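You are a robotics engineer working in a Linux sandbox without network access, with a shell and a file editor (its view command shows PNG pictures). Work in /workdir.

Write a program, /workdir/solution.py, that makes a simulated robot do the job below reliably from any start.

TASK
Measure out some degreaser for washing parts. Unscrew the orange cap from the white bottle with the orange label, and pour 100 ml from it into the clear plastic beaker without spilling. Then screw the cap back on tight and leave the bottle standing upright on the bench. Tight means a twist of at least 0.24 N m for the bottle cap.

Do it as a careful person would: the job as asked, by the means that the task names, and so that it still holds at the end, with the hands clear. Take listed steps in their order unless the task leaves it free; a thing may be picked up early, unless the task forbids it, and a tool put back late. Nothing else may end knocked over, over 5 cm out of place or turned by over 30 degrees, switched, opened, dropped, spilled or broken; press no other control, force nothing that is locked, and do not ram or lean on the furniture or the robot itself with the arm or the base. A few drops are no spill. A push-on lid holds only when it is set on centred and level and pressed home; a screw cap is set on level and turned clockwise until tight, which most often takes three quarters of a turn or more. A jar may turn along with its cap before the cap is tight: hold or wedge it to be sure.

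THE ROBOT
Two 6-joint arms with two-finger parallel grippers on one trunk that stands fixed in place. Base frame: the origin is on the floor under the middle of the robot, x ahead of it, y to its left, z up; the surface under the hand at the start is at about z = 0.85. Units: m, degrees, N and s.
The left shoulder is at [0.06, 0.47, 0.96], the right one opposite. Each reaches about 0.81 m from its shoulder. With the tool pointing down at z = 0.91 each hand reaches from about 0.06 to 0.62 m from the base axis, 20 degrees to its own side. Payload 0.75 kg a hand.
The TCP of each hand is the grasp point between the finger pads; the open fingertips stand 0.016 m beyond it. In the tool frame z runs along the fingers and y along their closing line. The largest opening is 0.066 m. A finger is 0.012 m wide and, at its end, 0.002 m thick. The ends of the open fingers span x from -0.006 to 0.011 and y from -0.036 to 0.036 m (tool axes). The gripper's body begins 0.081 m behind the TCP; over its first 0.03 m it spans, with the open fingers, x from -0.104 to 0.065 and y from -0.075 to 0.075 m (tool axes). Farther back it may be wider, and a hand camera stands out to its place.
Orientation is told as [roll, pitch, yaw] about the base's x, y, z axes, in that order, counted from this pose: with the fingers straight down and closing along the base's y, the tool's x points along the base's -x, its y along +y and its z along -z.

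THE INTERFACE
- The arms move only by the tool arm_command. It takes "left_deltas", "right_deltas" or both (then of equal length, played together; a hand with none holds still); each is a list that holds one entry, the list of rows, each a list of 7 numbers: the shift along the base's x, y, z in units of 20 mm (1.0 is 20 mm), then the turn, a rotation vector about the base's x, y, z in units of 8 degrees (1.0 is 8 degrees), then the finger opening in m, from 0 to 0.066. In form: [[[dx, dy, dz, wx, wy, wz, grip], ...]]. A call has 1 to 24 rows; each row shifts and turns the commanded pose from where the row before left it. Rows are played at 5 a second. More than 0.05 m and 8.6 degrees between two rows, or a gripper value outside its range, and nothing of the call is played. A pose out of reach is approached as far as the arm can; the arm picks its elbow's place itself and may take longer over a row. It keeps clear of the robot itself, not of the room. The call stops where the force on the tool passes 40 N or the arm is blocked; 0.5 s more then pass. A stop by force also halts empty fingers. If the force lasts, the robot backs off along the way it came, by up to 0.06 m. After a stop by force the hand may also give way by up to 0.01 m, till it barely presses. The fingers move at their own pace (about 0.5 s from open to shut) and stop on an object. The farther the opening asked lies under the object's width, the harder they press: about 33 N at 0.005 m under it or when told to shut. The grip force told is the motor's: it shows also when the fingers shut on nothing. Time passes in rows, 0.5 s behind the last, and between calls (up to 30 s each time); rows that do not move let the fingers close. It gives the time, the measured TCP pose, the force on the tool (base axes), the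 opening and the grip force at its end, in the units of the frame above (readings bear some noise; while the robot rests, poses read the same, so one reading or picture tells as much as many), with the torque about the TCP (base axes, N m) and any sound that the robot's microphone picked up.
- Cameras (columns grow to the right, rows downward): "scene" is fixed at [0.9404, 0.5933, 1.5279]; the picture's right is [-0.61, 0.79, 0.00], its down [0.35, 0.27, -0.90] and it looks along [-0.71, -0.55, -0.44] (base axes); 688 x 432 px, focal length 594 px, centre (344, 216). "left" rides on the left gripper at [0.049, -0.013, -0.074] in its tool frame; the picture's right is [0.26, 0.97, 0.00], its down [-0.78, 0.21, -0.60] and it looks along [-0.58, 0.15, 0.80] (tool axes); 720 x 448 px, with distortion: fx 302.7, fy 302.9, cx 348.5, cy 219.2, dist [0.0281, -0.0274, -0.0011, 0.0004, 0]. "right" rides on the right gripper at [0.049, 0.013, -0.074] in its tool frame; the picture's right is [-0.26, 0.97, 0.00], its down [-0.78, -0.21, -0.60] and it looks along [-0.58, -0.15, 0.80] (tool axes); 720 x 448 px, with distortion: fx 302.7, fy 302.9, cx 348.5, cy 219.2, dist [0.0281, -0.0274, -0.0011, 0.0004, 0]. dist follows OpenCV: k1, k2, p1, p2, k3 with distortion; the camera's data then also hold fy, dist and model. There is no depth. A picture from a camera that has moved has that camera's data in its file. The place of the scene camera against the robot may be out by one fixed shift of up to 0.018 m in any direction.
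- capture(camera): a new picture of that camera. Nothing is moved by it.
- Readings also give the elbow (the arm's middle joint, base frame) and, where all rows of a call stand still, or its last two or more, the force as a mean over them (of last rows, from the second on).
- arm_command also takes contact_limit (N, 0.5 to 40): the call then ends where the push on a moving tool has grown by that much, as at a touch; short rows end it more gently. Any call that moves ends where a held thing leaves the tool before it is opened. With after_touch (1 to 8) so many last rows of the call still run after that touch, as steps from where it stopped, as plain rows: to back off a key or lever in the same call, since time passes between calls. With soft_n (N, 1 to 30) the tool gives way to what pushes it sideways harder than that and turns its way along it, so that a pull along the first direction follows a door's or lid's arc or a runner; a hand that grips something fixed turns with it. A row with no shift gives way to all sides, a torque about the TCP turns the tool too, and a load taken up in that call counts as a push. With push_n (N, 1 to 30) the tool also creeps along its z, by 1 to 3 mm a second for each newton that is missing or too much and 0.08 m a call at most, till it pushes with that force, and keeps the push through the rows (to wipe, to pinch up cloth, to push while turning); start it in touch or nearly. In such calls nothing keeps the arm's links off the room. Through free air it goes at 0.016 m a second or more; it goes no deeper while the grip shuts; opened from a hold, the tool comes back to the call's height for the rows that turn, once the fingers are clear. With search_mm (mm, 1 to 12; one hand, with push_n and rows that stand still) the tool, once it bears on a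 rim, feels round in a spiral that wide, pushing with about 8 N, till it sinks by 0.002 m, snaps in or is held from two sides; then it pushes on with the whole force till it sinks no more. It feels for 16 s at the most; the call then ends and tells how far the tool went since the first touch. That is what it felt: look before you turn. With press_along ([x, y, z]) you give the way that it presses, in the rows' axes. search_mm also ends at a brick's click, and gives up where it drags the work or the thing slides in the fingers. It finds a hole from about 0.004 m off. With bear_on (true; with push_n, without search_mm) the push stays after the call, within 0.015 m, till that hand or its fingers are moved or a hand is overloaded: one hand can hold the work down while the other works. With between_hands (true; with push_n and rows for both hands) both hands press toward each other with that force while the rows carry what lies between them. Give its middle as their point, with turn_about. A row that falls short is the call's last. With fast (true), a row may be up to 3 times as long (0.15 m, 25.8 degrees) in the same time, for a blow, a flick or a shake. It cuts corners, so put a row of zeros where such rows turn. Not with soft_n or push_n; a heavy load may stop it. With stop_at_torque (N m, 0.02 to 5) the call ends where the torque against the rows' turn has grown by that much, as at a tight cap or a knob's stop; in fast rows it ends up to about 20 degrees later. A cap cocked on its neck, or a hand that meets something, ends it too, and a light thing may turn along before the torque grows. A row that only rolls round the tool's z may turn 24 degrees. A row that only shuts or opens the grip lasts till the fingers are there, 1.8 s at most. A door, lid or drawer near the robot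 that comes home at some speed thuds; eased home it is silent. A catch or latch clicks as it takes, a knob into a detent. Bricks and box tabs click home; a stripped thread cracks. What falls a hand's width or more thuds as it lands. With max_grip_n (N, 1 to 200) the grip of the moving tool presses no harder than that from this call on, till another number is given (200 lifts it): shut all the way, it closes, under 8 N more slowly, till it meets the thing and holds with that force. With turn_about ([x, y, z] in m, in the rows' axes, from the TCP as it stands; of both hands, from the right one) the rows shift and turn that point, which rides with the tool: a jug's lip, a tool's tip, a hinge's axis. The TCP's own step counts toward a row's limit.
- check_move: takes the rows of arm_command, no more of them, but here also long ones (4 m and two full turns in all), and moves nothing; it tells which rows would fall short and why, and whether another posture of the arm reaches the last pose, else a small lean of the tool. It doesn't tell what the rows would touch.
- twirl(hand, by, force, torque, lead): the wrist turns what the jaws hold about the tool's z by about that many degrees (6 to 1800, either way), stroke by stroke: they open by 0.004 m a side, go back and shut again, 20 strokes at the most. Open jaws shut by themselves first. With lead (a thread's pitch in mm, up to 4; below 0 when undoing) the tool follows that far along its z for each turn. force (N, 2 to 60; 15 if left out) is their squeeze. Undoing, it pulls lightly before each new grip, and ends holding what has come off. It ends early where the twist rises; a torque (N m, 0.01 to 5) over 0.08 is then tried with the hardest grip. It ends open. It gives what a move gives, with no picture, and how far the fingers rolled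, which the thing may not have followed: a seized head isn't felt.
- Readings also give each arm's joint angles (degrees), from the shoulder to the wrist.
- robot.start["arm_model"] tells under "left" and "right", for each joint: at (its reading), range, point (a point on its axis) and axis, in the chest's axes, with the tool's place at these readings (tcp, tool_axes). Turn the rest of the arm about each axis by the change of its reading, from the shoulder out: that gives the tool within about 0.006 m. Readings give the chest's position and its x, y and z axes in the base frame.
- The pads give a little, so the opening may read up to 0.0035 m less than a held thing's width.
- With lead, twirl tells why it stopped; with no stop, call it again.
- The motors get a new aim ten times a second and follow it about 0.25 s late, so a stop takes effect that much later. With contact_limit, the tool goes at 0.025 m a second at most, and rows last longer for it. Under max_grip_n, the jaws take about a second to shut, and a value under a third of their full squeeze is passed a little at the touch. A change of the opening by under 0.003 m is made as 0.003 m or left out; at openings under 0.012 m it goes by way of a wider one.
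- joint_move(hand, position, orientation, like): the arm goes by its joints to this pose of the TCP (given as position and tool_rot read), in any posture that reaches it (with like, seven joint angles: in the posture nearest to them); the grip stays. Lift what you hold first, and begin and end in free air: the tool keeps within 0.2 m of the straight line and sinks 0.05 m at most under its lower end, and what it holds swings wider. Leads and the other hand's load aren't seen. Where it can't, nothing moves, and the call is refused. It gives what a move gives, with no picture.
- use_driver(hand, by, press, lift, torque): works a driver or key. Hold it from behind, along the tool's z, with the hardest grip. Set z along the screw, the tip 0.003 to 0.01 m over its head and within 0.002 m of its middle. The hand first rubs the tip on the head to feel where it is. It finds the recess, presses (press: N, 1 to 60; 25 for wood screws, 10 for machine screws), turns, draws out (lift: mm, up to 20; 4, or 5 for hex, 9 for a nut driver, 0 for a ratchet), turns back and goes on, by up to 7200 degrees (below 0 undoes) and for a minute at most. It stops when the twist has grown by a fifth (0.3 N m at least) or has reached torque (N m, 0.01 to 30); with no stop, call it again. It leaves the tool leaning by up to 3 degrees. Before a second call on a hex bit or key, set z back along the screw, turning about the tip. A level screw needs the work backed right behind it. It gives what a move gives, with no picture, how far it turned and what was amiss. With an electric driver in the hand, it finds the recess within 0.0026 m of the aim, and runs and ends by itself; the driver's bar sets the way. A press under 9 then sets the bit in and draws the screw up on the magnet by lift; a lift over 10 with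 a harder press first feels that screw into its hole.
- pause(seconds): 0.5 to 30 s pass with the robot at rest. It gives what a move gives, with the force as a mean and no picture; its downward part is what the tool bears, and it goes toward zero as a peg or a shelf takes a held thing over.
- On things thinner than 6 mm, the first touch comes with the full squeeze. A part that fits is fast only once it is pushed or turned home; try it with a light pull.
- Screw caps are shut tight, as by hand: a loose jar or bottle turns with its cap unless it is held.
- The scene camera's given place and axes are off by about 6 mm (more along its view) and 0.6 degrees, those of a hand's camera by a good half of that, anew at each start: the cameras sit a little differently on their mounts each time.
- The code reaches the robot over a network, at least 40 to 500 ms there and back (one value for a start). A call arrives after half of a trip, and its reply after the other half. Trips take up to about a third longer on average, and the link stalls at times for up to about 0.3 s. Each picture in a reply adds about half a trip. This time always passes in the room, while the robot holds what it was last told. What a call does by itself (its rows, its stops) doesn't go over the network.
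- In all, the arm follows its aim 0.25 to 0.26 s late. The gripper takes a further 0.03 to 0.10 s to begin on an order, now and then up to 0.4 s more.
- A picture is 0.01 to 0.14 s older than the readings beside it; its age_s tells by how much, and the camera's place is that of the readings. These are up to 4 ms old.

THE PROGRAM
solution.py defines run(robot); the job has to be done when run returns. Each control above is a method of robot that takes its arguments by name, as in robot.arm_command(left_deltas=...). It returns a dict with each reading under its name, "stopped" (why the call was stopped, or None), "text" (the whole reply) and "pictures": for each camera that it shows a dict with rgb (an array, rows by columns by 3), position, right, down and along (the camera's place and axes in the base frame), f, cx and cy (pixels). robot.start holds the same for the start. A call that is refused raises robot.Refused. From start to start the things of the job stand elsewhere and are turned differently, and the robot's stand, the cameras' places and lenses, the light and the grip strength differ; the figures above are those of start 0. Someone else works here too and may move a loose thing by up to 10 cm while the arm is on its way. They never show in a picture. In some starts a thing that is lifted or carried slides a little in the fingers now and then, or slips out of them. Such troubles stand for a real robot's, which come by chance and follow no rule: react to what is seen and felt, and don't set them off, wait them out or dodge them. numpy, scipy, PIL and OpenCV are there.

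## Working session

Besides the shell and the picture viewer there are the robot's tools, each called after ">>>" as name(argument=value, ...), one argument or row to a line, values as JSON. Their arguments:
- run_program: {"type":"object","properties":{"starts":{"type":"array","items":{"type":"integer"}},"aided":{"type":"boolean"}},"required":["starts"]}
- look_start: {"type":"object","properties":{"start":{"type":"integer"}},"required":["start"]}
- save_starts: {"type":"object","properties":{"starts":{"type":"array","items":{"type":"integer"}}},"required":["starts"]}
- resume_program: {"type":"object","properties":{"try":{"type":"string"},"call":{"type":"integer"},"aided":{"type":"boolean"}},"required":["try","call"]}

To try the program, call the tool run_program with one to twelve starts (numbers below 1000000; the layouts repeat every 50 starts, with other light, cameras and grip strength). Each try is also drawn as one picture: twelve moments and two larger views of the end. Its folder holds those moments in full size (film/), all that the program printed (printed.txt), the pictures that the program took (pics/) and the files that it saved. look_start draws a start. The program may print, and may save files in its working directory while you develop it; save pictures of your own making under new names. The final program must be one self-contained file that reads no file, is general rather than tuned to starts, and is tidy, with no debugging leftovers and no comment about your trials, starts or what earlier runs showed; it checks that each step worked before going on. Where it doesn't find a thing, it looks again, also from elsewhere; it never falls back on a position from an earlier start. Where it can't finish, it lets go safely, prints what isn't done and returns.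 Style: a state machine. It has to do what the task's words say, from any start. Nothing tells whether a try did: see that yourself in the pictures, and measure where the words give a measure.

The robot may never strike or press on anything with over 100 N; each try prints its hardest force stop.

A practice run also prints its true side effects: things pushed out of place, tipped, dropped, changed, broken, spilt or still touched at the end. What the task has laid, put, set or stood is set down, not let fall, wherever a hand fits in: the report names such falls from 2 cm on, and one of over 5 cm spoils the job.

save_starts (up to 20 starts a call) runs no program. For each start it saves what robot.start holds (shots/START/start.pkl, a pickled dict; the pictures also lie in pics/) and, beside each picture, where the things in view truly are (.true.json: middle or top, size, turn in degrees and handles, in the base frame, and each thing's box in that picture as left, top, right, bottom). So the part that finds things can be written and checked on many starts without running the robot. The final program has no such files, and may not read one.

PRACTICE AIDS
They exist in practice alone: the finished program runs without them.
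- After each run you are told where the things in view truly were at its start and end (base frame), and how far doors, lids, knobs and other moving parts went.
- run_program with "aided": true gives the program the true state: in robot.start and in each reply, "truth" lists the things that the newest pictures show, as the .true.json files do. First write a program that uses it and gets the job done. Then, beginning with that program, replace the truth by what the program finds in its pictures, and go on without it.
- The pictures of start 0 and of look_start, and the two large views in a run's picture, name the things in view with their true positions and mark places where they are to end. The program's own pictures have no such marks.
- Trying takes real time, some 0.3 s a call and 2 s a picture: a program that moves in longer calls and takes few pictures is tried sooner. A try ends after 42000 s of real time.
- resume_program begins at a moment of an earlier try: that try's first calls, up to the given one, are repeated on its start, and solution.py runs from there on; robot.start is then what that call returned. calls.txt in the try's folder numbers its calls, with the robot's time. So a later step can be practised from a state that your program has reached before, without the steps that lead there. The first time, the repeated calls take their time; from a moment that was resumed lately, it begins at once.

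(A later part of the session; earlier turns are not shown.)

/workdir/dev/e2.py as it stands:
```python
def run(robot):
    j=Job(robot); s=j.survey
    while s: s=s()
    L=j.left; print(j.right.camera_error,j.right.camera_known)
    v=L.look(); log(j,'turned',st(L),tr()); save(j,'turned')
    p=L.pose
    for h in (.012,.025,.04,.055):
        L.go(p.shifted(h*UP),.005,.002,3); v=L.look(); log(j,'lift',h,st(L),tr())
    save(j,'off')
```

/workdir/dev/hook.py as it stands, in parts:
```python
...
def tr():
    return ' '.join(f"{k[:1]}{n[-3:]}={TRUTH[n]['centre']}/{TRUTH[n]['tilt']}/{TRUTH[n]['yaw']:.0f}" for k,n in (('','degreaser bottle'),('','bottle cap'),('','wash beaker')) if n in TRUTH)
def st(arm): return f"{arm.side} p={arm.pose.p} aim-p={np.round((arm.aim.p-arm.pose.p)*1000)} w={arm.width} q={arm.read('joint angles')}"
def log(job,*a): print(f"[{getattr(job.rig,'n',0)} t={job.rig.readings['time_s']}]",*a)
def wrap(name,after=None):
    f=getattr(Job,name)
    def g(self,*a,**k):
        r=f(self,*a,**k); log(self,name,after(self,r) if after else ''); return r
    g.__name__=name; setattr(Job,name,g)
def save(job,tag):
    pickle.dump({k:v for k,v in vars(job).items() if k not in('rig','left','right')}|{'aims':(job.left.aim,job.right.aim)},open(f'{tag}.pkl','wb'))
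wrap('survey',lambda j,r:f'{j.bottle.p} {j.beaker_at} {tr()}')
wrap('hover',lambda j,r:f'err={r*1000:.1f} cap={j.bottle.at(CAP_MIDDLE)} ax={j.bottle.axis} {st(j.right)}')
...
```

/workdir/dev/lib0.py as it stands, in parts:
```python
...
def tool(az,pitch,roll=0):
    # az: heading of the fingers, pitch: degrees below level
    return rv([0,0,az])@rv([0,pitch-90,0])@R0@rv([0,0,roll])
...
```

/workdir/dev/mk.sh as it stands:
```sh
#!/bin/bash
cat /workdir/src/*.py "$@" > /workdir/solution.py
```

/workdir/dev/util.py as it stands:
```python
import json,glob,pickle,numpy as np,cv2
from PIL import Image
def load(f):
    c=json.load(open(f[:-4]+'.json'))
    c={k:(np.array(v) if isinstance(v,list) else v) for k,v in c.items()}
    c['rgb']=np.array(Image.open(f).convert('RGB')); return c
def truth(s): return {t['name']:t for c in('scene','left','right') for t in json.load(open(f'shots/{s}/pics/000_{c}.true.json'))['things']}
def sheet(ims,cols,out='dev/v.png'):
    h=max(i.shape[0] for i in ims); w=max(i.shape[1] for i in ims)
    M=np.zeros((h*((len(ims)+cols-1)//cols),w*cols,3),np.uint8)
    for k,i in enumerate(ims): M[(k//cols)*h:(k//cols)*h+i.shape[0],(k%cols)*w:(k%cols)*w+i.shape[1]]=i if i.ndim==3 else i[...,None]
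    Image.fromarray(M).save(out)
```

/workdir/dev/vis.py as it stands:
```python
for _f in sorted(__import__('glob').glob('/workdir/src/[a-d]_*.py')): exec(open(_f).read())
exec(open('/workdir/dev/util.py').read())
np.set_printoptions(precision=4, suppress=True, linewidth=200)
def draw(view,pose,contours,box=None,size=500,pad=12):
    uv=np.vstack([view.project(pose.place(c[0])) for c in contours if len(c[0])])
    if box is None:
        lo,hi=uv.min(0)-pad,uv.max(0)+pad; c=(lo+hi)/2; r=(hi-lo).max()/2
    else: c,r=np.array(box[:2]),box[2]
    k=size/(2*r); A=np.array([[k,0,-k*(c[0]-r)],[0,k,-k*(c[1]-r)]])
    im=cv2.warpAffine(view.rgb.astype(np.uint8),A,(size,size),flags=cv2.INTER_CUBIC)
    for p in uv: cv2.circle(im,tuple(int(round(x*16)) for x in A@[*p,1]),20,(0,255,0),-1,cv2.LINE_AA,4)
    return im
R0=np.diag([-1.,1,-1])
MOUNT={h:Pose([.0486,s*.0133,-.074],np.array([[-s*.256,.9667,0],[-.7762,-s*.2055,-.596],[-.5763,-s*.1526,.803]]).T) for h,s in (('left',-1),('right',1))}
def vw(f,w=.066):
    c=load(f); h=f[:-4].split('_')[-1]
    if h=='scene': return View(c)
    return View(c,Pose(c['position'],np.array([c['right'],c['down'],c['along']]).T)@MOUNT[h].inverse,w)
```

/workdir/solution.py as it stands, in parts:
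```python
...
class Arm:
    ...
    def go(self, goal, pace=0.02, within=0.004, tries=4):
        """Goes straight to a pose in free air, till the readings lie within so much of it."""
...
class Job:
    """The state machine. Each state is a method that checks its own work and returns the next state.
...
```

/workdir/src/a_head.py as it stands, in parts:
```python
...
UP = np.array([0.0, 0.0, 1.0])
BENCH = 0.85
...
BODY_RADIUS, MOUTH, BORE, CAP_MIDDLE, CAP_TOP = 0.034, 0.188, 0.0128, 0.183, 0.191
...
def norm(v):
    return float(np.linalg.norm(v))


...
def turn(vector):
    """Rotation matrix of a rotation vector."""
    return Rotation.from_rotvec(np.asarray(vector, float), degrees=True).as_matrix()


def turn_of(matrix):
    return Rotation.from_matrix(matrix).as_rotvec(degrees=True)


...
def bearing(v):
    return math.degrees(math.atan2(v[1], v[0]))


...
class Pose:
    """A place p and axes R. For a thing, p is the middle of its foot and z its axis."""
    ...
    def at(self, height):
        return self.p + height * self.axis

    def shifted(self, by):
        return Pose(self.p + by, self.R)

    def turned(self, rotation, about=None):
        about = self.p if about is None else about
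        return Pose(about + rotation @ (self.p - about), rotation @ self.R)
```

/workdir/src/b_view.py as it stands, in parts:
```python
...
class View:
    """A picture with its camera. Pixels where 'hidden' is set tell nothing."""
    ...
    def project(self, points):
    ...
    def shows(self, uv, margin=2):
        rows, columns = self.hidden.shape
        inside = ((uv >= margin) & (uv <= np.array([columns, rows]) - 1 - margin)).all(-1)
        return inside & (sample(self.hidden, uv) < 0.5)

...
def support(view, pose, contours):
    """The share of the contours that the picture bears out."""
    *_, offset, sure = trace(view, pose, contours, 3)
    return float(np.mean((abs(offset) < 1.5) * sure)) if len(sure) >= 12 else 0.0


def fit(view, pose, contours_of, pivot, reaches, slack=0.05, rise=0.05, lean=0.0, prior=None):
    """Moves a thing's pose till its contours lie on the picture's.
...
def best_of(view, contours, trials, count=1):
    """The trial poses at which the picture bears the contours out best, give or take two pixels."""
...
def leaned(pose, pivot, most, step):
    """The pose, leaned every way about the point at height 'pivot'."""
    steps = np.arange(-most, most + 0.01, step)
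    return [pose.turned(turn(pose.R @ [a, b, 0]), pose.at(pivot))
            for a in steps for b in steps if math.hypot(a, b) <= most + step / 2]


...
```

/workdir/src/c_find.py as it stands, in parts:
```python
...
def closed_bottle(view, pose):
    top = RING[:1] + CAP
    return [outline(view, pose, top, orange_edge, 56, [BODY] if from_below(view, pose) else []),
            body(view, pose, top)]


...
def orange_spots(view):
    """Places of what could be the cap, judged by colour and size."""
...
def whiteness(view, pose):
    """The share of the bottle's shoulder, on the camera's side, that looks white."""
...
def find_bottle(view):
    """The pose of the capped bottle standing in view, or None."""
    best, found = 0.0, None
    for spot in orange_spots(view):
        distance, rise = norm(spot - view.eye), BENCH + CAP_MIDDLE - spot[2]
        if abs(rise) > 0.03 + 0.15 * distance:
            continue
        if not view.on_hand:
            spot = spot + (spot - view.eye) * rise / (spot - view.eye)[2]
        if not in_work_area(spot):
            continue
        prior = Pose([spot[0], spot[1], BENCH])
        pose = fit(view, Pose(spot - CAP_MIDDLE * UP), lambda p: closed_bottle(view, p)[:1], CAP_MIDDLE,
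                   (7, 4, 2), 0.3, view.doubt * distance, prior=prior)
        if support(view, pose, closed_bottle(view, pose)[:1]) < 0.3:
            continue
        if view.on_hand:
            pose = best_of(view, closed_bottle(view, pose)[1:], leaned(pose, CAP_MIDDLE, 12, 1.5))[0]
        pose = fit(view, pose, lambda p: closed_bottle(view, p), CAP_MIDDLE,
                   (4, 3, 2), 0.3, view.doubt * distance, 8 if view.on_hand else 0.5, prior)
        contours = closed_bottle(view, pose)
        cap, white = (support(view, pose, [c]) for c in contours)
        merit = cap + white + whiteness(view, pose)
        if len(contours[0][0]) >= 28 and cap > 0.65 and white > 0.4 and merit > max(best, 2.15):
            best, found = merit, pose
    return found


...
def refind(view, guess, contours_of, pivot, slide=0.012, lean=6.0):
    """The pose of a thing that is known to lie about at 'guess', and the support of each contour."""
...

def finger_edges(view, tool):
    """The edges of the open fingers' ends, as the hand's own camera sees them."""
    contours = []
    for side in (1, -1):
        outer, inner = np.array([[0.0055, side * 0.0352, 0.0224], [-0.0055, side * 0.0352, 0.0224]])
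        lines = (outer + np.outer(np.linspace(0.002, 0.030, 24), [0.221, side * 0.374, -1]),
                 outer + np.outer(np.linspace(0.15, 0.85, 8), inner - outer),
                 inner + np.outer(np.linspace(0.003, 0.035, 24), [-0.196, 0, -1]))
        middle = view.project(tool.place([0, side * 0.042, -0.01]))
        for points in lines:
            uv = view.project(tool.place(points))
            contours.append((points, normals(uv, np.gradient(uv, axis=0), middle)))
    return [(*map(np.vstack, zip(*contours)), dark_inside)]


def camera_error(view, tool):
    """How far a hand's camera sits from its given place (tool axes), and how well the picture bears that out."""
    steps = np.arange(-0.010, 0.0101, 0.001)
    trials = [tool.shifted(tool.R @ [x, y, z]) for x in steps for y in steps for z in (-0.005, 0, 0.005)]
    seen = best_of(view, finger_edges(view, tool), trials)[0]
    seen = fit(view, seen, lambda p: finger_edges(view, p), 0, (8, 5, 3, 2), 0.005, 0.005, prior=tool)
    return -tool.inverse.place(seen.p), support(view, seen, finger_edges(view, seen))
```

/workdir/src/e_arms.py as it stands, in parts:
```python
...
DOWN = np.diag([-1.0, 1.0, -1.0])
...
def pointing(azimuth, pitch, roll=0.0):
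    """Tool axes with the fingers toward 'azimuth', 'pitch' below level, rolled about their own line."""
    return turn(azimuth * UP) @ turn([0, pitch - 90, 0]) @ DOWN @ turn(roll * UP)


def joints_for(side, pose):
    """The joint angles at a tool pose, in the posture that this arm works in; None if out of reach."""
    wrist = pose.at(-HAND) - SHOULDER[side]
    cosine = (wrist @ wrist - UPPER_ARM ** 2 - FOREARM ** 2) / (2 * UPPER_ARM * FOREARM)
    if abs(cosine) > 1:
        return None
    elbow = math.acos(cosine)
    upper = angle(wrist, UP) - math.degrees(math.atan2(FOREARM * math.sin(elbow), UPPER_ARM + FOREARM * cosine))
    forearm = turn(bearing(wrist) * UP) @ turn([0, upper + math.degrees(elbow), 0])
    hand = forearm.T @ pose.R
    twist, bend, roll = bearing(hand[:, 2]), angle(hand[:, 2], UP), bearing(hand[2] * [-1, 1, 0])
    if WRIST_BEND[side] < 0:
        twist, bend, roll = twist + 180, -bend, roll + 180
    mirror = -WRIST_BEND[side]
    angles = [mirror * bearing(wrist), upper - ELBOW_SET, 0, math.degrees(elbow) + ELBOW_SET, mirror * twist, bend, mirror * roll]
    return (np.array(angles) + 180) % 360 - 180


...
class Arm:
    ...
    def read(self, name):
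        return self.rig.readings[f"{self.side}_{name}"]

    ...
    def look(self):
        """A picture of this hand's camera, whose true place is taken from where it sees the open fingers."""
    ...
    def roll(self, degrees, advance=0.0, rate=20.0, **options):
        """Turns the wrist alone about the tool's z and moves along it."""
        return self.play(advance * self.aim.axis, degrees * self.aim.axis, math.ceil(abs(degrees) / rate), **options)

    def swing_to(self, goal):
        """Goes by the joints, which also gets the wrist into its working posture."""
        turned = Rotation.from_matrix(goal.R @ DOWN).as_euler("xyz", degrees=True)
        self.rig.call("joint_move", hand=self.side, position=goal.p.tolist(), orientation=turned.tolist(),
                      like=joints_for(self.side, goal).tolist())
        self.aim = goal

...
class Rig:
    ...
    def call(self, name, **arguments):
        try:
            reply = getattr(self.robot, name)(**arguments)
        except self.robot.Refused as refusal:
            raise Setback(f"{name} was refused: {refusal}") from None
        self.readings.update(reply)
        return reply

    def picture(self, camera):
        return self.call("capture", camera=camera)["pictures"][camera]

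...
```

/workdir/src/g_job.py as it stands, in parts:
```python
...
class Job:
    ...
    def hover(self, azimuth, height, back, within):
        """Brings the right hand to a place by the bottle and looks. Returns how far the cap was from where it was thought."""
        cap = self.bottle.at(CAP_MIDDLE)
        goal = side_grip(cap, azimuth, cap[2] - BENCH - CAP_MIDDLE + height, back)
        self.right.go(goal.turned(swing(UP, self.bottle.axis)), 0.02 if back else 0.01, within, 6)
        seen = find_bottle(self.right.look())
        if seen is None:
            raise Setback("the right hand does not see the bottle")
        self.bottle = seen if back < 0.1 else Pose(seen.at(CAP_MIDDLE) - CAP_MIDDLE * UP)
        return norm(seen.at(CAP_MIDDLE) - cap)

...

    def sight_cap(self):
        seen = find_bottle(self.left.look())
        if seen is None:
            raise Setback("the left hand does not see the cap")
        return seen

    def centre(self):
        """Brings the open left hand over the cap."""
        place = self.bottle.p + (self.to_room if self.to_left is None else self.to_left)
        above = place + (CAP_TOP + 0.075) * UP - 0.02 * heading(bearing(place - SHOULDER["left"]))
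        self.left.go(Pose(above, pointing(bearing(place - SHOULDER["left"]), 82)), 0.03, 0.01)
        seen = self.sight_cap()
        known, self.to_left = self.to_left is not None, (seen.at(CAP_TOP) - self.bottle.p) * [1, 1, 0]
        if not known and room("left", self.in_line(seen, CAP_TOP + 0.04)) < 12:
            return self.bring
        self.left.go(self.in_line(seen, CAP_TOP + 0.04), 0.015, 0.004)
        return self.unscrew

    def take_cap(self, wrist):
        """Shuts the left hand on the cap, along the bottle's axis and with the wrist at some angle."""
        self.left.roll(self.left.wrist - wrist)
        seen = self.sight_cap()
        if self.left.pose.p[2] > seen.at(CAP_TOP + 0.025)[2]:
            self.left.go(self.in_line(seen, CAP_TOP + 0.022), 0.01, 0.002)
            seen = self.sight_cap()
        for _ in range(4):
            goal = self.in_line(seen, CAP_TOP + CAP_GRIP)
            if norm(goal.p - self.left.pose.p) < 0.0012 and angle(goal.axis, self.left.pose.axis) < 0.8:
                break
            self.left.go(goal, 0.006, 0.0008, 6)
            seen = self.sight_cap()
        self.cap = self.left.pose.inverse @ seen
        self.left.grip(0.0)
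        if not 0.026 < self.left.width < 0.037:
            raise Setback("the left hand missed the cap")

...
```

View /workdir/dev/v.png

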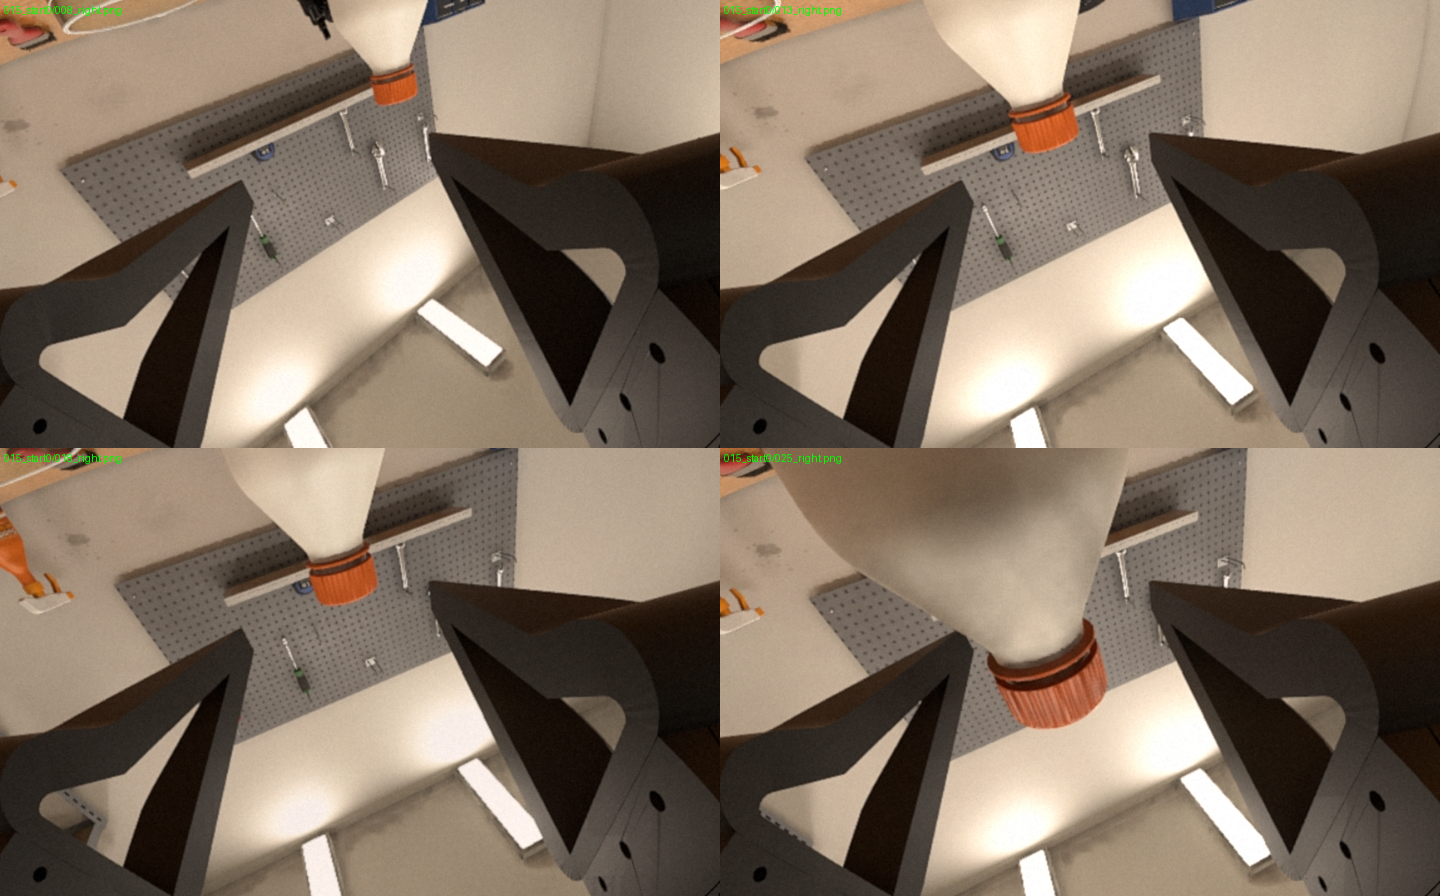

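```bash
cd /workdir && cat > dev/t.py <<'E'
exec(open('dev/vis.py').read())
import time
view=vw('runs/015_start0/pics/025_right.png')
err,k=camera_error(View(load('runs/015_start0/pics/025_right.png')),view.tool); print(err,k)
view.eye=view.eye+view.tool.R@err
print(view.tool.p, orange_spots(view))
ims=[]
for spot in orange_spots(view):
    distance=norm(spot-view.eye)
    prior = Pose([spot[0], spot[1], BENCH])
    pose = fit(view, Pose(spot - CAP_MIDDLE * UP), lambda p: closed_bottle(view, p)[:1], CAP_MIDDLE,(7, 4, 2), 0.3, view.doubt * distance, prior=prior)
    print(spot,pose.p,support(view, pose, closed_bottle(view, pose)[:1]))
    ims.append(draw(view,pose,closed_bottle(view,pose),size=400))
    pose = best_of(view, closed_bottle(view, pose)[1:], leaned(pose, CAP_MIDDLE, 12, 1.5))[0]
    pose = fit(view, pose, lambda p: closed_bottle(view, p), CAP_MIDDLE,(4, 3, 2), 0.3, view.doubt * distance, 8 , prior)
    c=closed_bottle(view,pose); print(pose.at(CAP_MIDDLE),pose.axis,[support(view,pose,[x]) for x in c],whiteness(view,pose),len(c[0][0]))
    ims.append(draw(view,pose,c,size=400))
g=Pose(np.array([0.4417,-0.0259,1.052])-CAP_MIDDLE*UP)
t=time.process_time()
p,s=refind(view,g,closed_bottle,CAP_MIDDLE); print(p.at(CAP_MIDDLE),p.axis,s,time.process_time()-t)
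ims.append(draw(view,p,closed_bottle(view,p),size=400))
ims.append(cv2.resize(np.clip(view.orange*1000,0,255).astype(np.uint8),(400,249)))
sheet(ims,4)
E
python dev/t.py
```

```text
[ 0.0003  0.0042 -0.0031] 0.7927362461175237
[ 0.4439 -0.0246  1.0367] [array([ 0.435, -0.028,  1.039]), array([ 0.7139, -0.1664,  0.9361]), array([ 0.8538, -0.226 ,  0.9199])]
[ 0.435 -0.028  1.039] [ 0.4436 -0.0274  0.8598] 0.6350864668687185
[ 0.4445 -0.0275  1.0428] [ 0.1947 -0.104   0.9753] [0.6896468453547534, 0.6050654157996178] 0.9565217391304348 34
[ 0.7139 -0.1664  0.9361] [ 0.4253 -0.0547  0.7854] 0.0
[ 0.4253 -0.0547  0.9684] [-0.052   0.2078  0.9768] [0.0, 0.0] 0.0 6
[ 0.8538 -0.226   0.9199] [ 0.5924 -0.1334  0.7657] 0.0
[ 0.4422 -0.0804  0.9679] [ 0.0032 -0.0462  0.9989] [0.0, 0.0] 0.0 5
[ 0.4458 -0.0275  1.0458] [-0.0623 -0.0114  0.998 ] [0.9473684210526315, 0.8002089011041742] 0.135402452
```

View /workdir/dev/v.png

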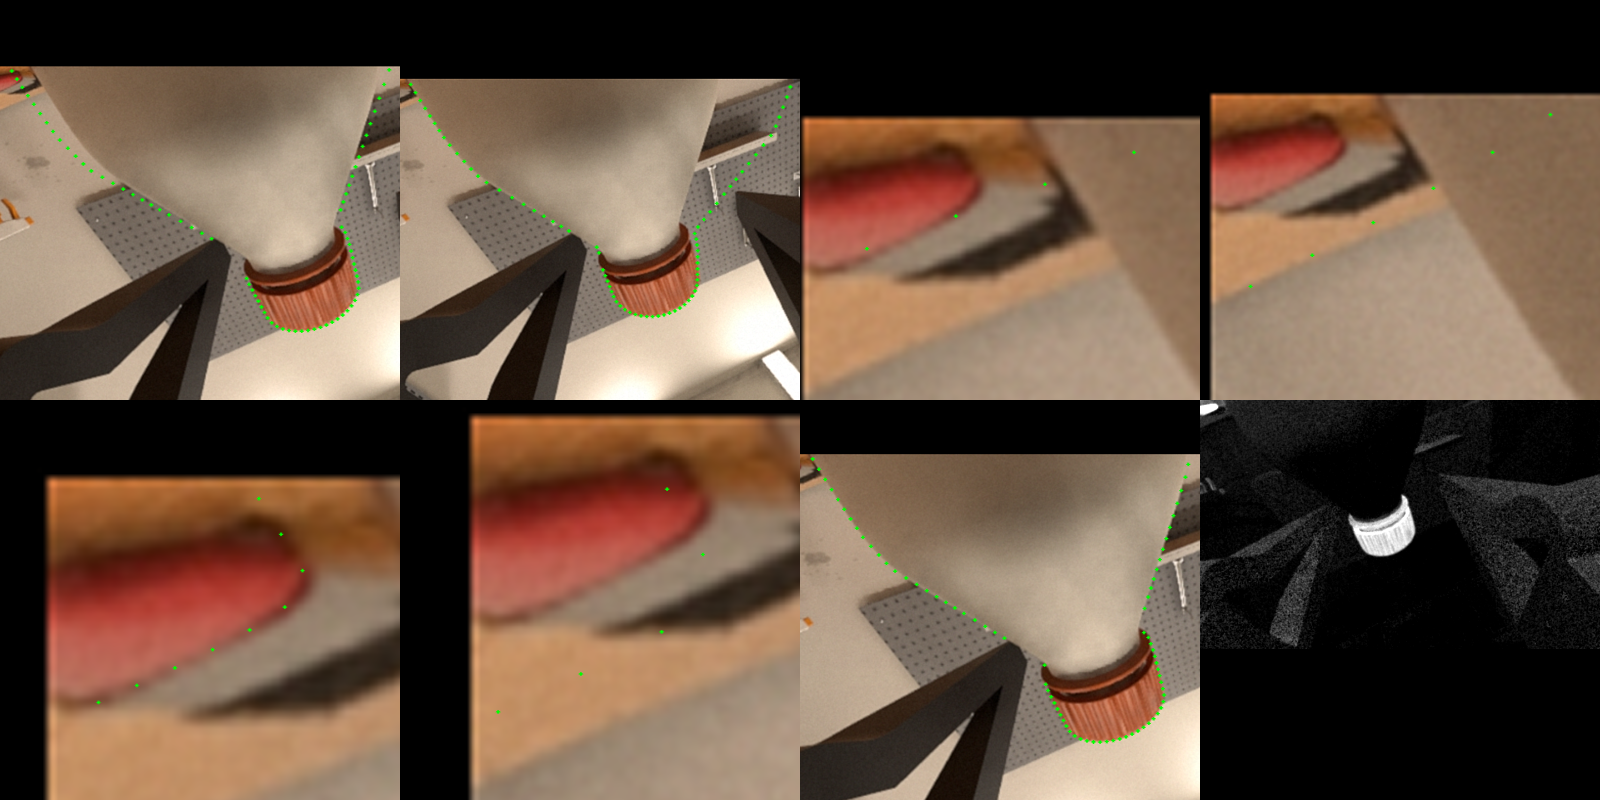

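```bash
cd /workdir && python - <<'E'
import re
p='src/c_find.py'; s=open(p).read()
old=s[s.index("        prior = Pose([spot[0], spot[1], BENCH])\n"):s.index("        contours = closed_bottle(view, pose)\n")]
new='''        prior, rise = Pose([spot[0], spot[1], BENCH]), view.doubt * (distance + 0.25)
        pose = fit(view, Pose(spot - CAP_MIDDLE * UP), lambda p: closed_bottle(view, p)[:1], CAP_MIDDLE,
                   (7, 4, 2), 0.3, rise, prior=prior)
        if support(view, pose, closed_bottle(view, pose)[:1]) < 0.3:
            continue
        if view.on_hand:
            pose = best_of(view, closed_bottle(view, pose)[1:], leaned(pose, CAP_MIDDLE, 12, 1.5))[0]
        pose = fit(view, pose, lambda p: closed_bottle(view, p), CAP_MIDDLE,
                   (6, 4, 3, 2) if view.on_hand else (4, 3, 2), 0.3, rise, 8 if view.on_hand else 0.5, prior)
'''
s=s.replace(old,new)
s=s.replace('''def finger_edges(view, tool):''','''def track_bottle(view, guess):
    """The capped bottle, looked for first where it is thought to be and then all over the picture."""
    if view.shows(view.project(guess.at(CAP_MIDDLE))):
        pose, (cap, white) = refind(view, guess, closed_bottle, CAP_MIDDLE, 0.015)
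        if cap > 0.8 and white > 0.6:
            return pose
    return find_bottle(view)


def finger_edges(view, tool):''')
open(p,'w').write(s)
p='src/g_job.py'; s=open(p).read()
s=s.replace("seen = find_bottle(self.right.look())","seen = track_bottle(self.right.look(), self.bottle)")
s=s.replace('''    def sight_cap(self):
        seen = find_bottle(self.left.look())
''','''    def sight_cap(self, guess):
        seen = track_bottle(self.left.look(), guess)
''')
s=s.replace('''        seen = self.sight_cap()
        known, self.to_left''','''        seen = self.sight_cap(Pose(place))
        known, self.to_left''')
s=s.replace('''        self.left.roll(self.left.wrist - wrist)
        seen = self.sight_cap()
''','''        self.left.roll(self.left.wrist - wrist)
        seen = self.sight_cap(self.bottle.shifted(self.to_left))
''')
s=s.replace("seen = self.sight_cap()","seen = self.sight_cap(seen)")
open(p,'w').write(s)
p='src/e_arms.py'; s=open(p).read()
s=s.replace('''        turned = Rotation.from_matrix(goal.R @ DOWN).as_euler("xyz", degrees=True)
        self.rig.call("joint_move", hand=self.side, position=goal.p.tolist(), orientation=turned.tolist(),
''','''        self.rig.call("joint_move", hand=self.side, position=goal.p.tolist(), orientation=told(goal.R),
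''')
s=s.replace('''def joints_for(side, pose):''','''def told(axes):
    """Tool axes as the robot tells them: roll, pitch and yaw."""
    m = axes @ DOWN
    yaw = bearing(m[:, 1]) - 90 if abs(m[2, 0]) > 0.9999 else bearing(m[:, 0])
    m = turn(-yaw * UP) @ m
    return [bearing([m[1, 1], -m[1, 2]]), bearing([m[0, 0], -m[2, 0]]), yaw]


def joints_for(side, pose):''')
open(p,'w').write(s)
E
cat > dev/t.py <<'E'
exec(open('dev/vis.py').read()); exec(open('src/e_arms.py').read())
for R in [pointing(28,0),pointing(-50,82,30),pointing(10,0,-80),pointing(100,3,170),pointing(28,0.3,0.2)]:
    print(told(R), norm(turn_of(Rotation.from_euler('xyz',told(R),degrees=True).as_matrix()@DOWN@R.T)))
view=vw('runs/015_start0/pics/025_right.png'); p=find_bottle(view); print(p and (p.at(CAP_MIDDLE),p.axis))
E
python dev/t.py; dev/mk.sh dev/hook.py dev/e2.py
```

```text
[-1.4188059534493654e-14, -89.99999999999999, 28.000000000000014] 2.6225109151598113e-15
[4.019590873545775, -6.922543662383751, -80.24322107880812] 1.7101070373639646e-14
[-89.99999999999999, -10.000000000000005, 100.0] 1.6132377050448274e-14
[73.20595621186274, 79.56408068058366, -6.531518276622961] 1.0864080821160673e-14
[0.0010471890441999772, -89.6999963446782, 27.99895280298057] 0.19999451688087821
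(array([ 0.4501, -0.0303,  1.0461]), array([-0.0629, -0.0119,  0.9979]))
```

>>> run_program(
  starts=[0],
  aided=true,
)

```text
start 0: the program crashed; ended at 11 s after 7 calls; force stops 0; side effects: none; picture: runs/016_start0/film.png
truly, at the start (base frame, m): degreaser bottle middle [0.462, -0.044, 0.944], turned 11.0 degrees; wash beaker middle [0.512, -0.183, 0.895], turned -12.0 degrees; bottle cap middle [0.462, -0.044, 1.033], turned 11.0 degrees; test lead plug middle [0.591, 0.516, 0.855], turned 96.0 degrees; lock ring middle [0.6, -0.38, 0.9], turned -90.0 degrees
truly, at the end (base frame, m): degreaser bottle middle [0.462, -0.044, 0.944], turned 11.0 degrees; wash beaker middle [0.512, -0.183, 0.895], turned -12.0 degrees; bottle cap middle [0.462, -0.044, 1.033], turned 11.0 degrees; lock ring middle [0.6, -0.38, 0.9], turned -90.0 degrees; left brake handle middle [0.683, -0.063, 0.862], turned to -0.0 degrees (shut 0.0, open 22.0); nail brush middle [0.57, -0.47, 0.867], turned -5.0 degrees; left brake lever middle [0.702, 0.002, 0.865], turned -90.0 degrees; brake lever lead middle [0.699, 0.008, 0.855]
truly, parts that move: left brake handle turns from 0 (shut) to 22 (open) degrees: -0 at the start, -0 to -0 on the way, -0 at the end
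[2 t=1.4] survey [ 0.4749 -0.0371  0.85  ] [ 0.5234 -0.1766  0.9581] tle=[0.462, -0.044, 0.944]/0/11 cap=[0.462, -0.044, 1.033]/0/11 ker=[0.512, -0.183, 0.895]/0/-12
Traceback (most recent call last):
  File "solution.py", line 990, in run
    while s: s=s()
               ~^^
  File "solution.py", line 834, in approach
    self.hover(straight, 0.18, 0.2, 0.008)
    ~~~~~~~~~~^^^^^^^^^^^^^^^^^^^^^^^^^^^^
  File "solution.py", line 978, in g
    r=f(self,*a,**k); log(self,name,after(self,r) if after else ''); return r
  File "solution.py", line 823, in hover
    seen = track_bottle(self.right.look(), self.bottle)
  File "solution.py", line 488, in track_bottle
    if view.shows(view.project(guess.at(CAP_MIDDLE))):
       ~~~~~~~~~~^^^^^^^^^^^^^^^^^^^^^^^^^^^^^^^^^^^^
  File "solution.py", line 164, in shows
    return inside & (sample(self.hidden, uv) < 0.5)
                     ~~~~~~^^^^^^^^^^^^^^^^^
  File "solution.py", line 121, in sample
    return values.reshape(-1, *image.shape[2:])[:len(flat)].reshape(*uv.shape[:-1], *image.shape[2:])
           ~~~~~~~~~~~~~~~~~~~~~~~~~~~~~~~~~~~~~~~~~~~~~~~~~~~~~~~~^^^^^^^^^^^^^^^^^^^^^^^^^^^^^^^^^^
TypeError: reshape() takes exactly 1 argument (0 given)
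```

```bash
cd /workdir && python - <<'E'
p='src/b_view.py'; s=open(p).read()
s=s.replace("[:len(flat)].reshape(*uv.shape[:-1], *image.shape[2:])","[:len(flat)].reshape(uv.shape[:-1] + image.shape[2:])")
open(p,'w').write(s)
p='src/e_arms.py'; s=open(p).read()
s=s.replace("yaw = bearing(m[:, 1]) - 90 if abs(m[2, 0]) > 0.9999 else bearing(m[:, 0])","yaw = bearing(m[:, 0])")
open(p,'w').write(s)
E
python dev/t.py; dev/mk.sh dev/hook.py dev/e2.py
```

```text
[1.5205191450257264e-15, -89.99999999999999, 28.0] 2.6225109151598113e-15
[4.019590873545775, -6.922543662383751, -80.24322107880812] 1.7101070373639646e-14
[-89.99999999999999, -10.000000000000005, 100.0] 1.6132377050448274e-14
[73.20595621186274, 79.56408068058366, -6.531518276622961] 1.0864080821160673e-14
[33.68977216163532, -89.63944537936933, -5.690295762138803] 6.104162417233065e-15
(array([ 0.4501, -0.0303,  1.0461]), array([-0.0629, -0.0119,  0.9979]))
```

>>> run_program(
  starts=[0],
  aided=true,
)

```text
start 0: the program crashed; ended at 130 s after 99 calls; force stops 0; side effects: degreaser is still touched; degreaser/cap is still touched; picture: runs/017_start0/film.png
truly, at the start (base frame, m): degreaser bottle middle [0.462, -0.044, 0.944], turned 11.0 degrees; wash beaker middle [0.512, -0.183, 0.895], turned -12.0 degrees; bottle cap middle [0.462, -0.044, 1.033], turned 11.0 degrees; test lead plug middle [0.591, 0.516, 0.855], turned 96.0 degrees; lock ring middle [0.6, -0.38, 0.9], turned -90.0 degrees
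truly, at the end (base frame, m): degreaser bottle middle [0.385, 0.19, 0.944], turned 53.0 degrees; wash beaker middle [0.512, -0.183, 0.895], turned -12.0 degrees; bottle cap middle [0.385, 0.19, 1.037], turned 23.0 degrees; wiring harness middle [0.595, 0.189, 0.857], turned 163.0 degrees; yellow harness brake connector middle [0.599, 0.139, 0.865], turned -60.0 degrees; yellow-ringed harness brake connector middle [0.607, 0.178, 0.864], turned -121.0 degrees; blue-ringed harness throttle connector middle [0.609, 0.153, 0.868], turned -80.0 degrees; green harness display connector middle [0.62, 0.151, 0.876], turned -59.0 degrees; harness branch middle [0.629, 0.199, 0.869]; harness branch middle [0.632, 0.194, 0.865]; harness branch middle [0.633, 0.197, 0.858]; harness branch middle [0.639, 0.19, 0.859]; harness cable middle [0.64, 0.168, 0.859]; harness main connector middle [0.644, 0.137, 0.856], turned 56.0 degrees; right barrel adjuster middle [0.728, 0.127, 0.865], turned to 0.0 degrees (shut 0.0, open 1800.0); right brake lever middle [0.725, 0.08, 0.865], turned -90.0 degrees
truly, parts that move: left brake handle turns from 0 (shut) to 22 (open) degrees: -0 at the start, -0 to -0 on the way, -0 at the end; right barrel adjuster turns from 0 (shut) to 1800 (open) degrees: 0 at the start, 0 to 0 on the way, 0 at the end; right brake handle turns from 0 (shut) to 22 (open) degrees: -0 at the start, -0 to -0 on the way, -0 at the end
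 6.] w=0.0659 q=[40.4, 16.1, 0.0, 64.7, -0.6, 101.6, -164.9]
[68 t=89.3] sight_cap in tool [ 0.0017  0.578  20.5662] [-0.0187  0.0054 -0.9998] cam=[ 3.3804  1.857  -2.8021] 0.58 left p=[0.3873 0.1965 1.0619] aim-p=[0. 0. 5.] w=0.0659 q=[39.3, 16.1, 0.0, 68.2, 1.2, 99.2, -165.8]
[73 t=95.8] sight_cap in tool [1.2524 0.2036 2.7812] [ 0.0049 -0.0013 -1.    ] cam=[ 3.3804  1.857  -2.8021] 0.58 left p=[0.3858 0.1968 1.044 ] aim-p=[-3.  0. 19.] w=0.0659 q=[39.8, 14.7, 0.0, 73.6, 0.3, 94.1, -165.5]
[81 t=104.6] sight_cap in tool [-0.1995  0.1655  1.5144] [ 0.0185 -0.0014 -0.9998] cam=[ 3.3804  1.857  -2.8021] 0.58 left p=[0.3876 0.1959 1.0437] aim-p=[ 0. -0.  2.] w=0.0659 q=[39.7, 15.3, 0.0, 72.9, 0.6, 94.4, -165.6]
[87 t=111.2] sight_cap in tool [-1.2602  0.093   1.8468] [-0.0171  0.     -0.9999] cam=[ 3.3804  1.857  -2.8021] 0.58 left p=[0.3884 0.1955 1.0437] aim-p=[ 1. -0.  7.] w=0.0659 q=[39.5, 16.2, 0.0, 71.6, 0.8, 95.9, -165.7]
[95 t=120.1] sight_cap in tool [ 0.528  -0.1347  5.2246] [ 0.0036  0.0064 -1.    ] cam=[ 3.3804  1.857  -2.8021] 0.58 left p=[0.3863 0.1961 1.0467] aim-p=[ 1.  0. 12.] w=0.0659 q=[39.7, 14.9, 0.0, 72.9, 0.7, 94.6, -165.5]
[96 t=123.0] take_cap left p=[0.3866 0.1962 1.0472] aim-p=[ 0.  0. 12.] w=0.0321 q=[39.7, 14.9, 0.0, 72.8, 0.6, 94.7, -165.5] gf=32.5 tle=[0.385, 0.19, 0.944]/0/53 cap=[0.385, 0.19, 1.034]/0/53 ker=[0.512, -0.183, 0.895]/0/-12
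[ 0.      0.0043 -0.0048] 0.8154357341783387
[99 t=129.6] turned left p=[0.3867 0.1967 1.0506] aim-p=[ 0. -0. 11.] w=0.0321 q=[39.7, 14.8, 0.0, 72.2, 0.5, 95.2, 164.3] tle=[0.385, 0.19, 0.944]/0/53 cap=[0.385, 0.19, 1.037]/0/23 ker=[0.512, -0.183, 0.895]/0/-12
Traceback (most recent call last):
  File "solution.py", line 992, in run
    v=L.look(); log(j,'turned',st(L),tr()); save(j,'turned')
                                            ~~~~^^^^^^^^^^^^
  File "solution.py", line 981, in save
    pickle.dump({k:v for k,v in vars(job).items() if k not in('rig','left','right')}|{'aims':(job.left.aim,job.right.aim)},open(f'{tag}.pkl','wb'))
    ~~~~~~~~~~~^^^^^^^^^^^^^^^^^^^^^^^^^^^^^^^^^^^^^^^^^^^^^^^^^^^^^^^^^^^^^^^^^^^^^^^^^^^^^^^^^^^^^^^^^^^^^^^^^^^^^^^^^^^^^^^^^^^^^^^^^^^^^^^^^^^^
_pickle.PicklingError: Can't pickle <class '<run_path>.Pose'>: import of module '<run_path>' failed
```

```bash
cd /workdir && python - <<'E'
p='dev/hook.py'; s=open(p).read()
i=s.index('def save(job,tag):'); j=s.index("wrap('survey'")
s=s[:i]+'''def lit(v):
    if isinstance(v,Pose): return f'Pose({v.p.tolist()},{v.R.tolist()})'
    if isinstance(v,np.ndarray): return f'np.array({v.tolist()})'
    if isinstance(v,(np.floating,np.bool_,np.integer)): return repr(v.item())
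    if isinstance(v,(list,tuple)): return '['+','.join(map(lit,v))+']'
    if isinstance(v,dict): return '{'+','.join(f'{k!r}:{lit(x)}' for k,x in v.items())+'}'
    return repr(v) if isinstance(v,(int,float,str,bool)) else 'None'
def save(job,tag):
    d={'job':{k:v for k,v in vars(job).items() if k not in('rig','left','right')},'n':job.rig.n,'tag':tag}
    for a in(job.left,job.right): d[a.side]={k:v for k,v in vars(a).items() if k!='rig'}
    d['readings']={k:v for k,v in job.rig.readings.items() if k.startswith(('left_','right_','time_s'))}
    open(f'state_{job.rig.n}.txt','w').write(lit(d))
    print(f'== {job.rig.n} t={job.rig.readings["time_s"]} {tag}')
RESUME=None
def job_for(robot):
    if RESUME: robot.start={**RESUME['readings'],**robot.start}
    j=Job(robot); j.rig.n=0
    if RESUME:
        vars(j).update(RESUME['job']); vars(j.left).update(RESUME['left']); vars(j.right).update(RESUME['right']); j.rig.n=RESUME['n']
    return j
def states(j,first,stop=None):
    s=getattr(j,first)
    while s and s.__name__!=stop:
        s=s(); save(j,s.__name__ if s else 'end')
'''+s[j:]
open(p,'w').write(s)
E
cat > dev/res.sh <<'E'
#!/bin/bash
# res.sh run n extra
cd /workdir; (echo -n "RESUME="; cat runs/$1_*/state_$2.txt; echo) > /tmp/res.py; cat src/*.py dev/hook.py /tmp/res.py "${@:3}" > solution.py; ls -d runs/$1_*
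E
chmod +x dev/res.sh
cat > dev/e2.py <<'E'
def run(robot):
    j=job_for(robot); states(j,'survey')
    L=j.left
    v=L.look(); log(j,'turned',st(L),tr()); save(j,'turned')
    p=L.pose
    for h in (.012,.025,.04,.055,.08):
        L.go(p.shifted(h*UP),.005,.002,3); v=L.look(); j.right.look(); log(j,'lift',h,st(L),tr()); save(j,f'lift{h}')
E
dev/mk.sh dev/hook.py dev/e2.py; cut -c1-250 runs/017_start0/printed.txt | head -24
```

```text
[2 t=1.4] survey [ 0.4751 -0.0369  0.85  ] [ 0.5234 -0.1765  0.9581] tle=[0.462, -0.044, 0.944]/0/11 cap=[0.462, -0.044, 1.033]/0/11 ker=[0.512, -0.183, 0.895]/0/-12
[7 t=10.7] hover err=50.6 cap=[ 0.432  -0.0222  1.0553] ax=[0. 0. 1.] right p=[ 0.3171 -0.1586  1.0346] aim-p=[-1. -1. -0.] w=0.0659 q=[61.7, -6.8, 0.0, 147.8, 28.7, -55.3, -17.7]
[8 t=10.7] check_beaker [ 0.4802 -0.1623  0.9577] to_room=[ 0.0429 -0.0147 -0.    ]
[12 t=17.2] hover err=12.3 cap=[ 0.4431 -0.0262  1.0518] ax=[-0.0305 -0.0089  0.9995] right p=[ 0.3608 -0.0568  1.0478] aim-p=[0. 3. 7.] w=0.0659 q=[69.6, 11.7, 0.0, 118.7, 55.8, -56.6, -39.3]
[13 t=17.2] check_beaker [ 0.4918 -0.1655  0.9579] to_room=[ 0.0314 -0.0113 -0.    ]
[16 t=21.7] hover err=1.1 cap=[ 0.4421 -0.0264  1.0514] ax=[-0.0318 -0.0108  0.9994] right p=[ 0.3687 -0.0543  1.0432] aim-p=[0. 2. 7.] w=0.0659 q=[70.4, 15.6, 0.0, 115.3, 59.1, -61.7, -40.9]
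[19 t=26.6] hover err=6.2 cap=[ 0.4441 -0.028   1.0458] ax=[-0.0656 -0.0137  0.9978] right p=[ 0.4405 -0.0258  1.0383] aim-p=[2. 2. 7.] w=0.0659 q=[62.6, 24.6, 0.0, 101.6, 55.1, -54.8, -41.6]
[23 t=31.3] hover err=2.7 cap=[ 0.4415 -0.0272  1.0454] ax=[-0.063  -0.0127  0.9979] right p=[ 0.4446 -0.0291  1.0119] aim-p=[-0. -0.  3.] w=0.0659 q=[61.8, 28.2, 0.0, 103.0, 50.2, -58.4, -36.1]
[31 t=39.8] hover err=0.4 cap=[ 0.4414 -0.0273  1.0458] ax=[-0.0619 -0.0125  0.998 ] right p=[ 0.4409 -0.0261  1.0109] aim-p=[ 1. -1. 17.] w=0.0659 q=[62.4, 28.2, 0.0, 102.9, 50.6, -58.3, -36.1]
[37 t=48.8] check_hold held=[ 1.6731 -0.1691  1.5936] ax=[-0.9998 -0.0049 -0.0192] right p=[ 0.4426 -0.0267  0.9688] aim-p=[ 1. -2.  2.] w=0.0622 q=[62.0, 34.0, 0.0, 103.4, 47.2, -62.5, -30.6] tle=[0.462, -0.045, 0.944]/0/12 cap=[0.461, -0.046, 1.034
[38 t=48.8] check_beaker [ 0.4954 -0.1603  0.9575] to_room=[ 0.0275 -0.017   0.    ]
[45 t=61.2] check_hold held=[ 1.2688 -1.5866  1.6968] ax=[-0.9996  0.0016 -0.0281] right p=[0.3543 0.2017 0.9887] aim-p=[ 2.  1. 20.] w=0.0619 q=[69.0, 49.8, 0.0, 66.6, 19.1, -31.8, -17.3] tle=[0.38, 0.189, 0.968]/3/50 cap=[0.381, 0.184, 1.057]/3/50 
[57 t=74.8] check_hold held=[ 0.3586 -1.6088  5.0137] ax=[-0.9996  0.0157  0.0253] right p=[0.3566 0.2011 0.9641] aim-p=[ 3. -0. 11.] w=0.0632 q=[68.9, 53.0, 0.0, 66.3, 17.8, -35.6, -16.8] tle=[0.385, 0.19, 0.944]/0/53 cap=[0.385, 0.19, 1.034]/0/53 k
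[60 t=78.5] sight_cap in tool [-4.1668 10.2915 77.0097] [-0.1824 -0.0045 -0.9832] cam=[ 3.3804  1.857  -2.8021] 0.58 left p=[0.3674 0.1987 1.1155] aim-p=[ 0. -1.  6.] w=0.0659 q=[41.6, 5.5, 0.0, 72.9, -0.3, 93.5, -0.1]
[64 t=84.8] sight_cap in tool [-0.8537 -1.6548 37.9828] [ 0.0257 -0.0203 -0.9995] cam=[ 3.3804  1.857  -2.8021] 0.58 left p=[0.387  0.1937 1.0799] aim-p=[-0.  0.  6.] w=0.0659 q=[40.4, 16.1, 0.0, 64.7, -0.6, 101.6, -164.9]
[68 t=89.3] sight_cap in tool [ 0.0017  0.578  20.5662] [-0.0187  0.0054 -0.9998] cam=[ 3.3804  1.857  -2.8021] 0.58 left p=[0.3873 0.1965 1.0619] aim-p=[0. 0. 5.] w=0.0659 q=[39.3, 16.1, 0.0, 68.2, 1.2, 99.2, -165.8]
[73 t=95.8] sight_cap in tool [1.2524 0.2036 2.7812] [ 0.0049 -0.0013 -1.    ] cam=[ 3.3804  1.857  -2.8021] 0.58 left p=[0.3858 0.1968 1.044 ] aim-p=[-3.  0. 19.] w=0.0659 q=[39.8, 14.7, 0.0, 73.6, 0.3, 94.1, -165.5]
[81 t=104.6] sight_cap in tool [-0.1995  0.1655  1.5144] [ 0.0185 -0.0014 -0.9998] cam=[ 3.3804  1.857  -2.8021] 0.58 left p=[0.3876 0.1959 1.0437] aim-p=[ 0. -0.  2.] w=0.0659 q=[39.7, 15.3, 0.0, 72.9, 0.6, 94.4, -165.6]
[87 t=111.2] sight_cap in tool [-1.2602  0.093   1.8468] [-0.0171  0.     -0.9999] cam=[ 3.3804  1.857  -2.8021] 0.58 left p=[0.3884 0.1955 1.0437] aim-p=[ 1. -0.  7.] w=0.0659 q=[39.5, 16.2, 0.0, 71.6, 0.8, 95.9, -165.7]
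[95 t=120.1] sight_cap in tool [ 0.528  -0.1347  5.2246] [ 0.0036  0.0064 -1.    ] cam=[ 3.3804  1.857  -2.8021] 0.58 left p=[0.3863 0.1961 1.0467] aim-p=[ 1.  0. 12.] w=0.0659 q=[39.7, 14.9, 0.0, 72.9, 0.7, 94.6, -165.5]
[96 t=123.0] take_cap left p=[0.3866 0.1962 1.0472] aim-p=[ 0.  0. 12.] w=0.0321 q=[39.7, 14.9, 0.0, 72.8, 0.6, 94.7, -165.5] gf=32.5 tle=[0.385, 0.19, 0.944]/0/53 cap=[0.385, 0.19, 1.034]/0/53 ker=[0.512, -0.183, 0.895]/0/-12
[ 0.      0.0043 -0.0048] 0.8154357341783387
[99 t=129.6] turned left p=[0.3867 0.1967 1.0506] aim-p=[ 0. -0. 11.] w=0.0321 q=[39.7, 14.8, 0.0, 72.2, 0.5, 95.2, 164.3] tle=[0.385, 0.19, 0.944]/0/53 cap=[0.385, 0.19, 1.037]/0/23 ker=[0.512, -0.183, 0.895]/0/-12
Traceback (most recent call last):
```

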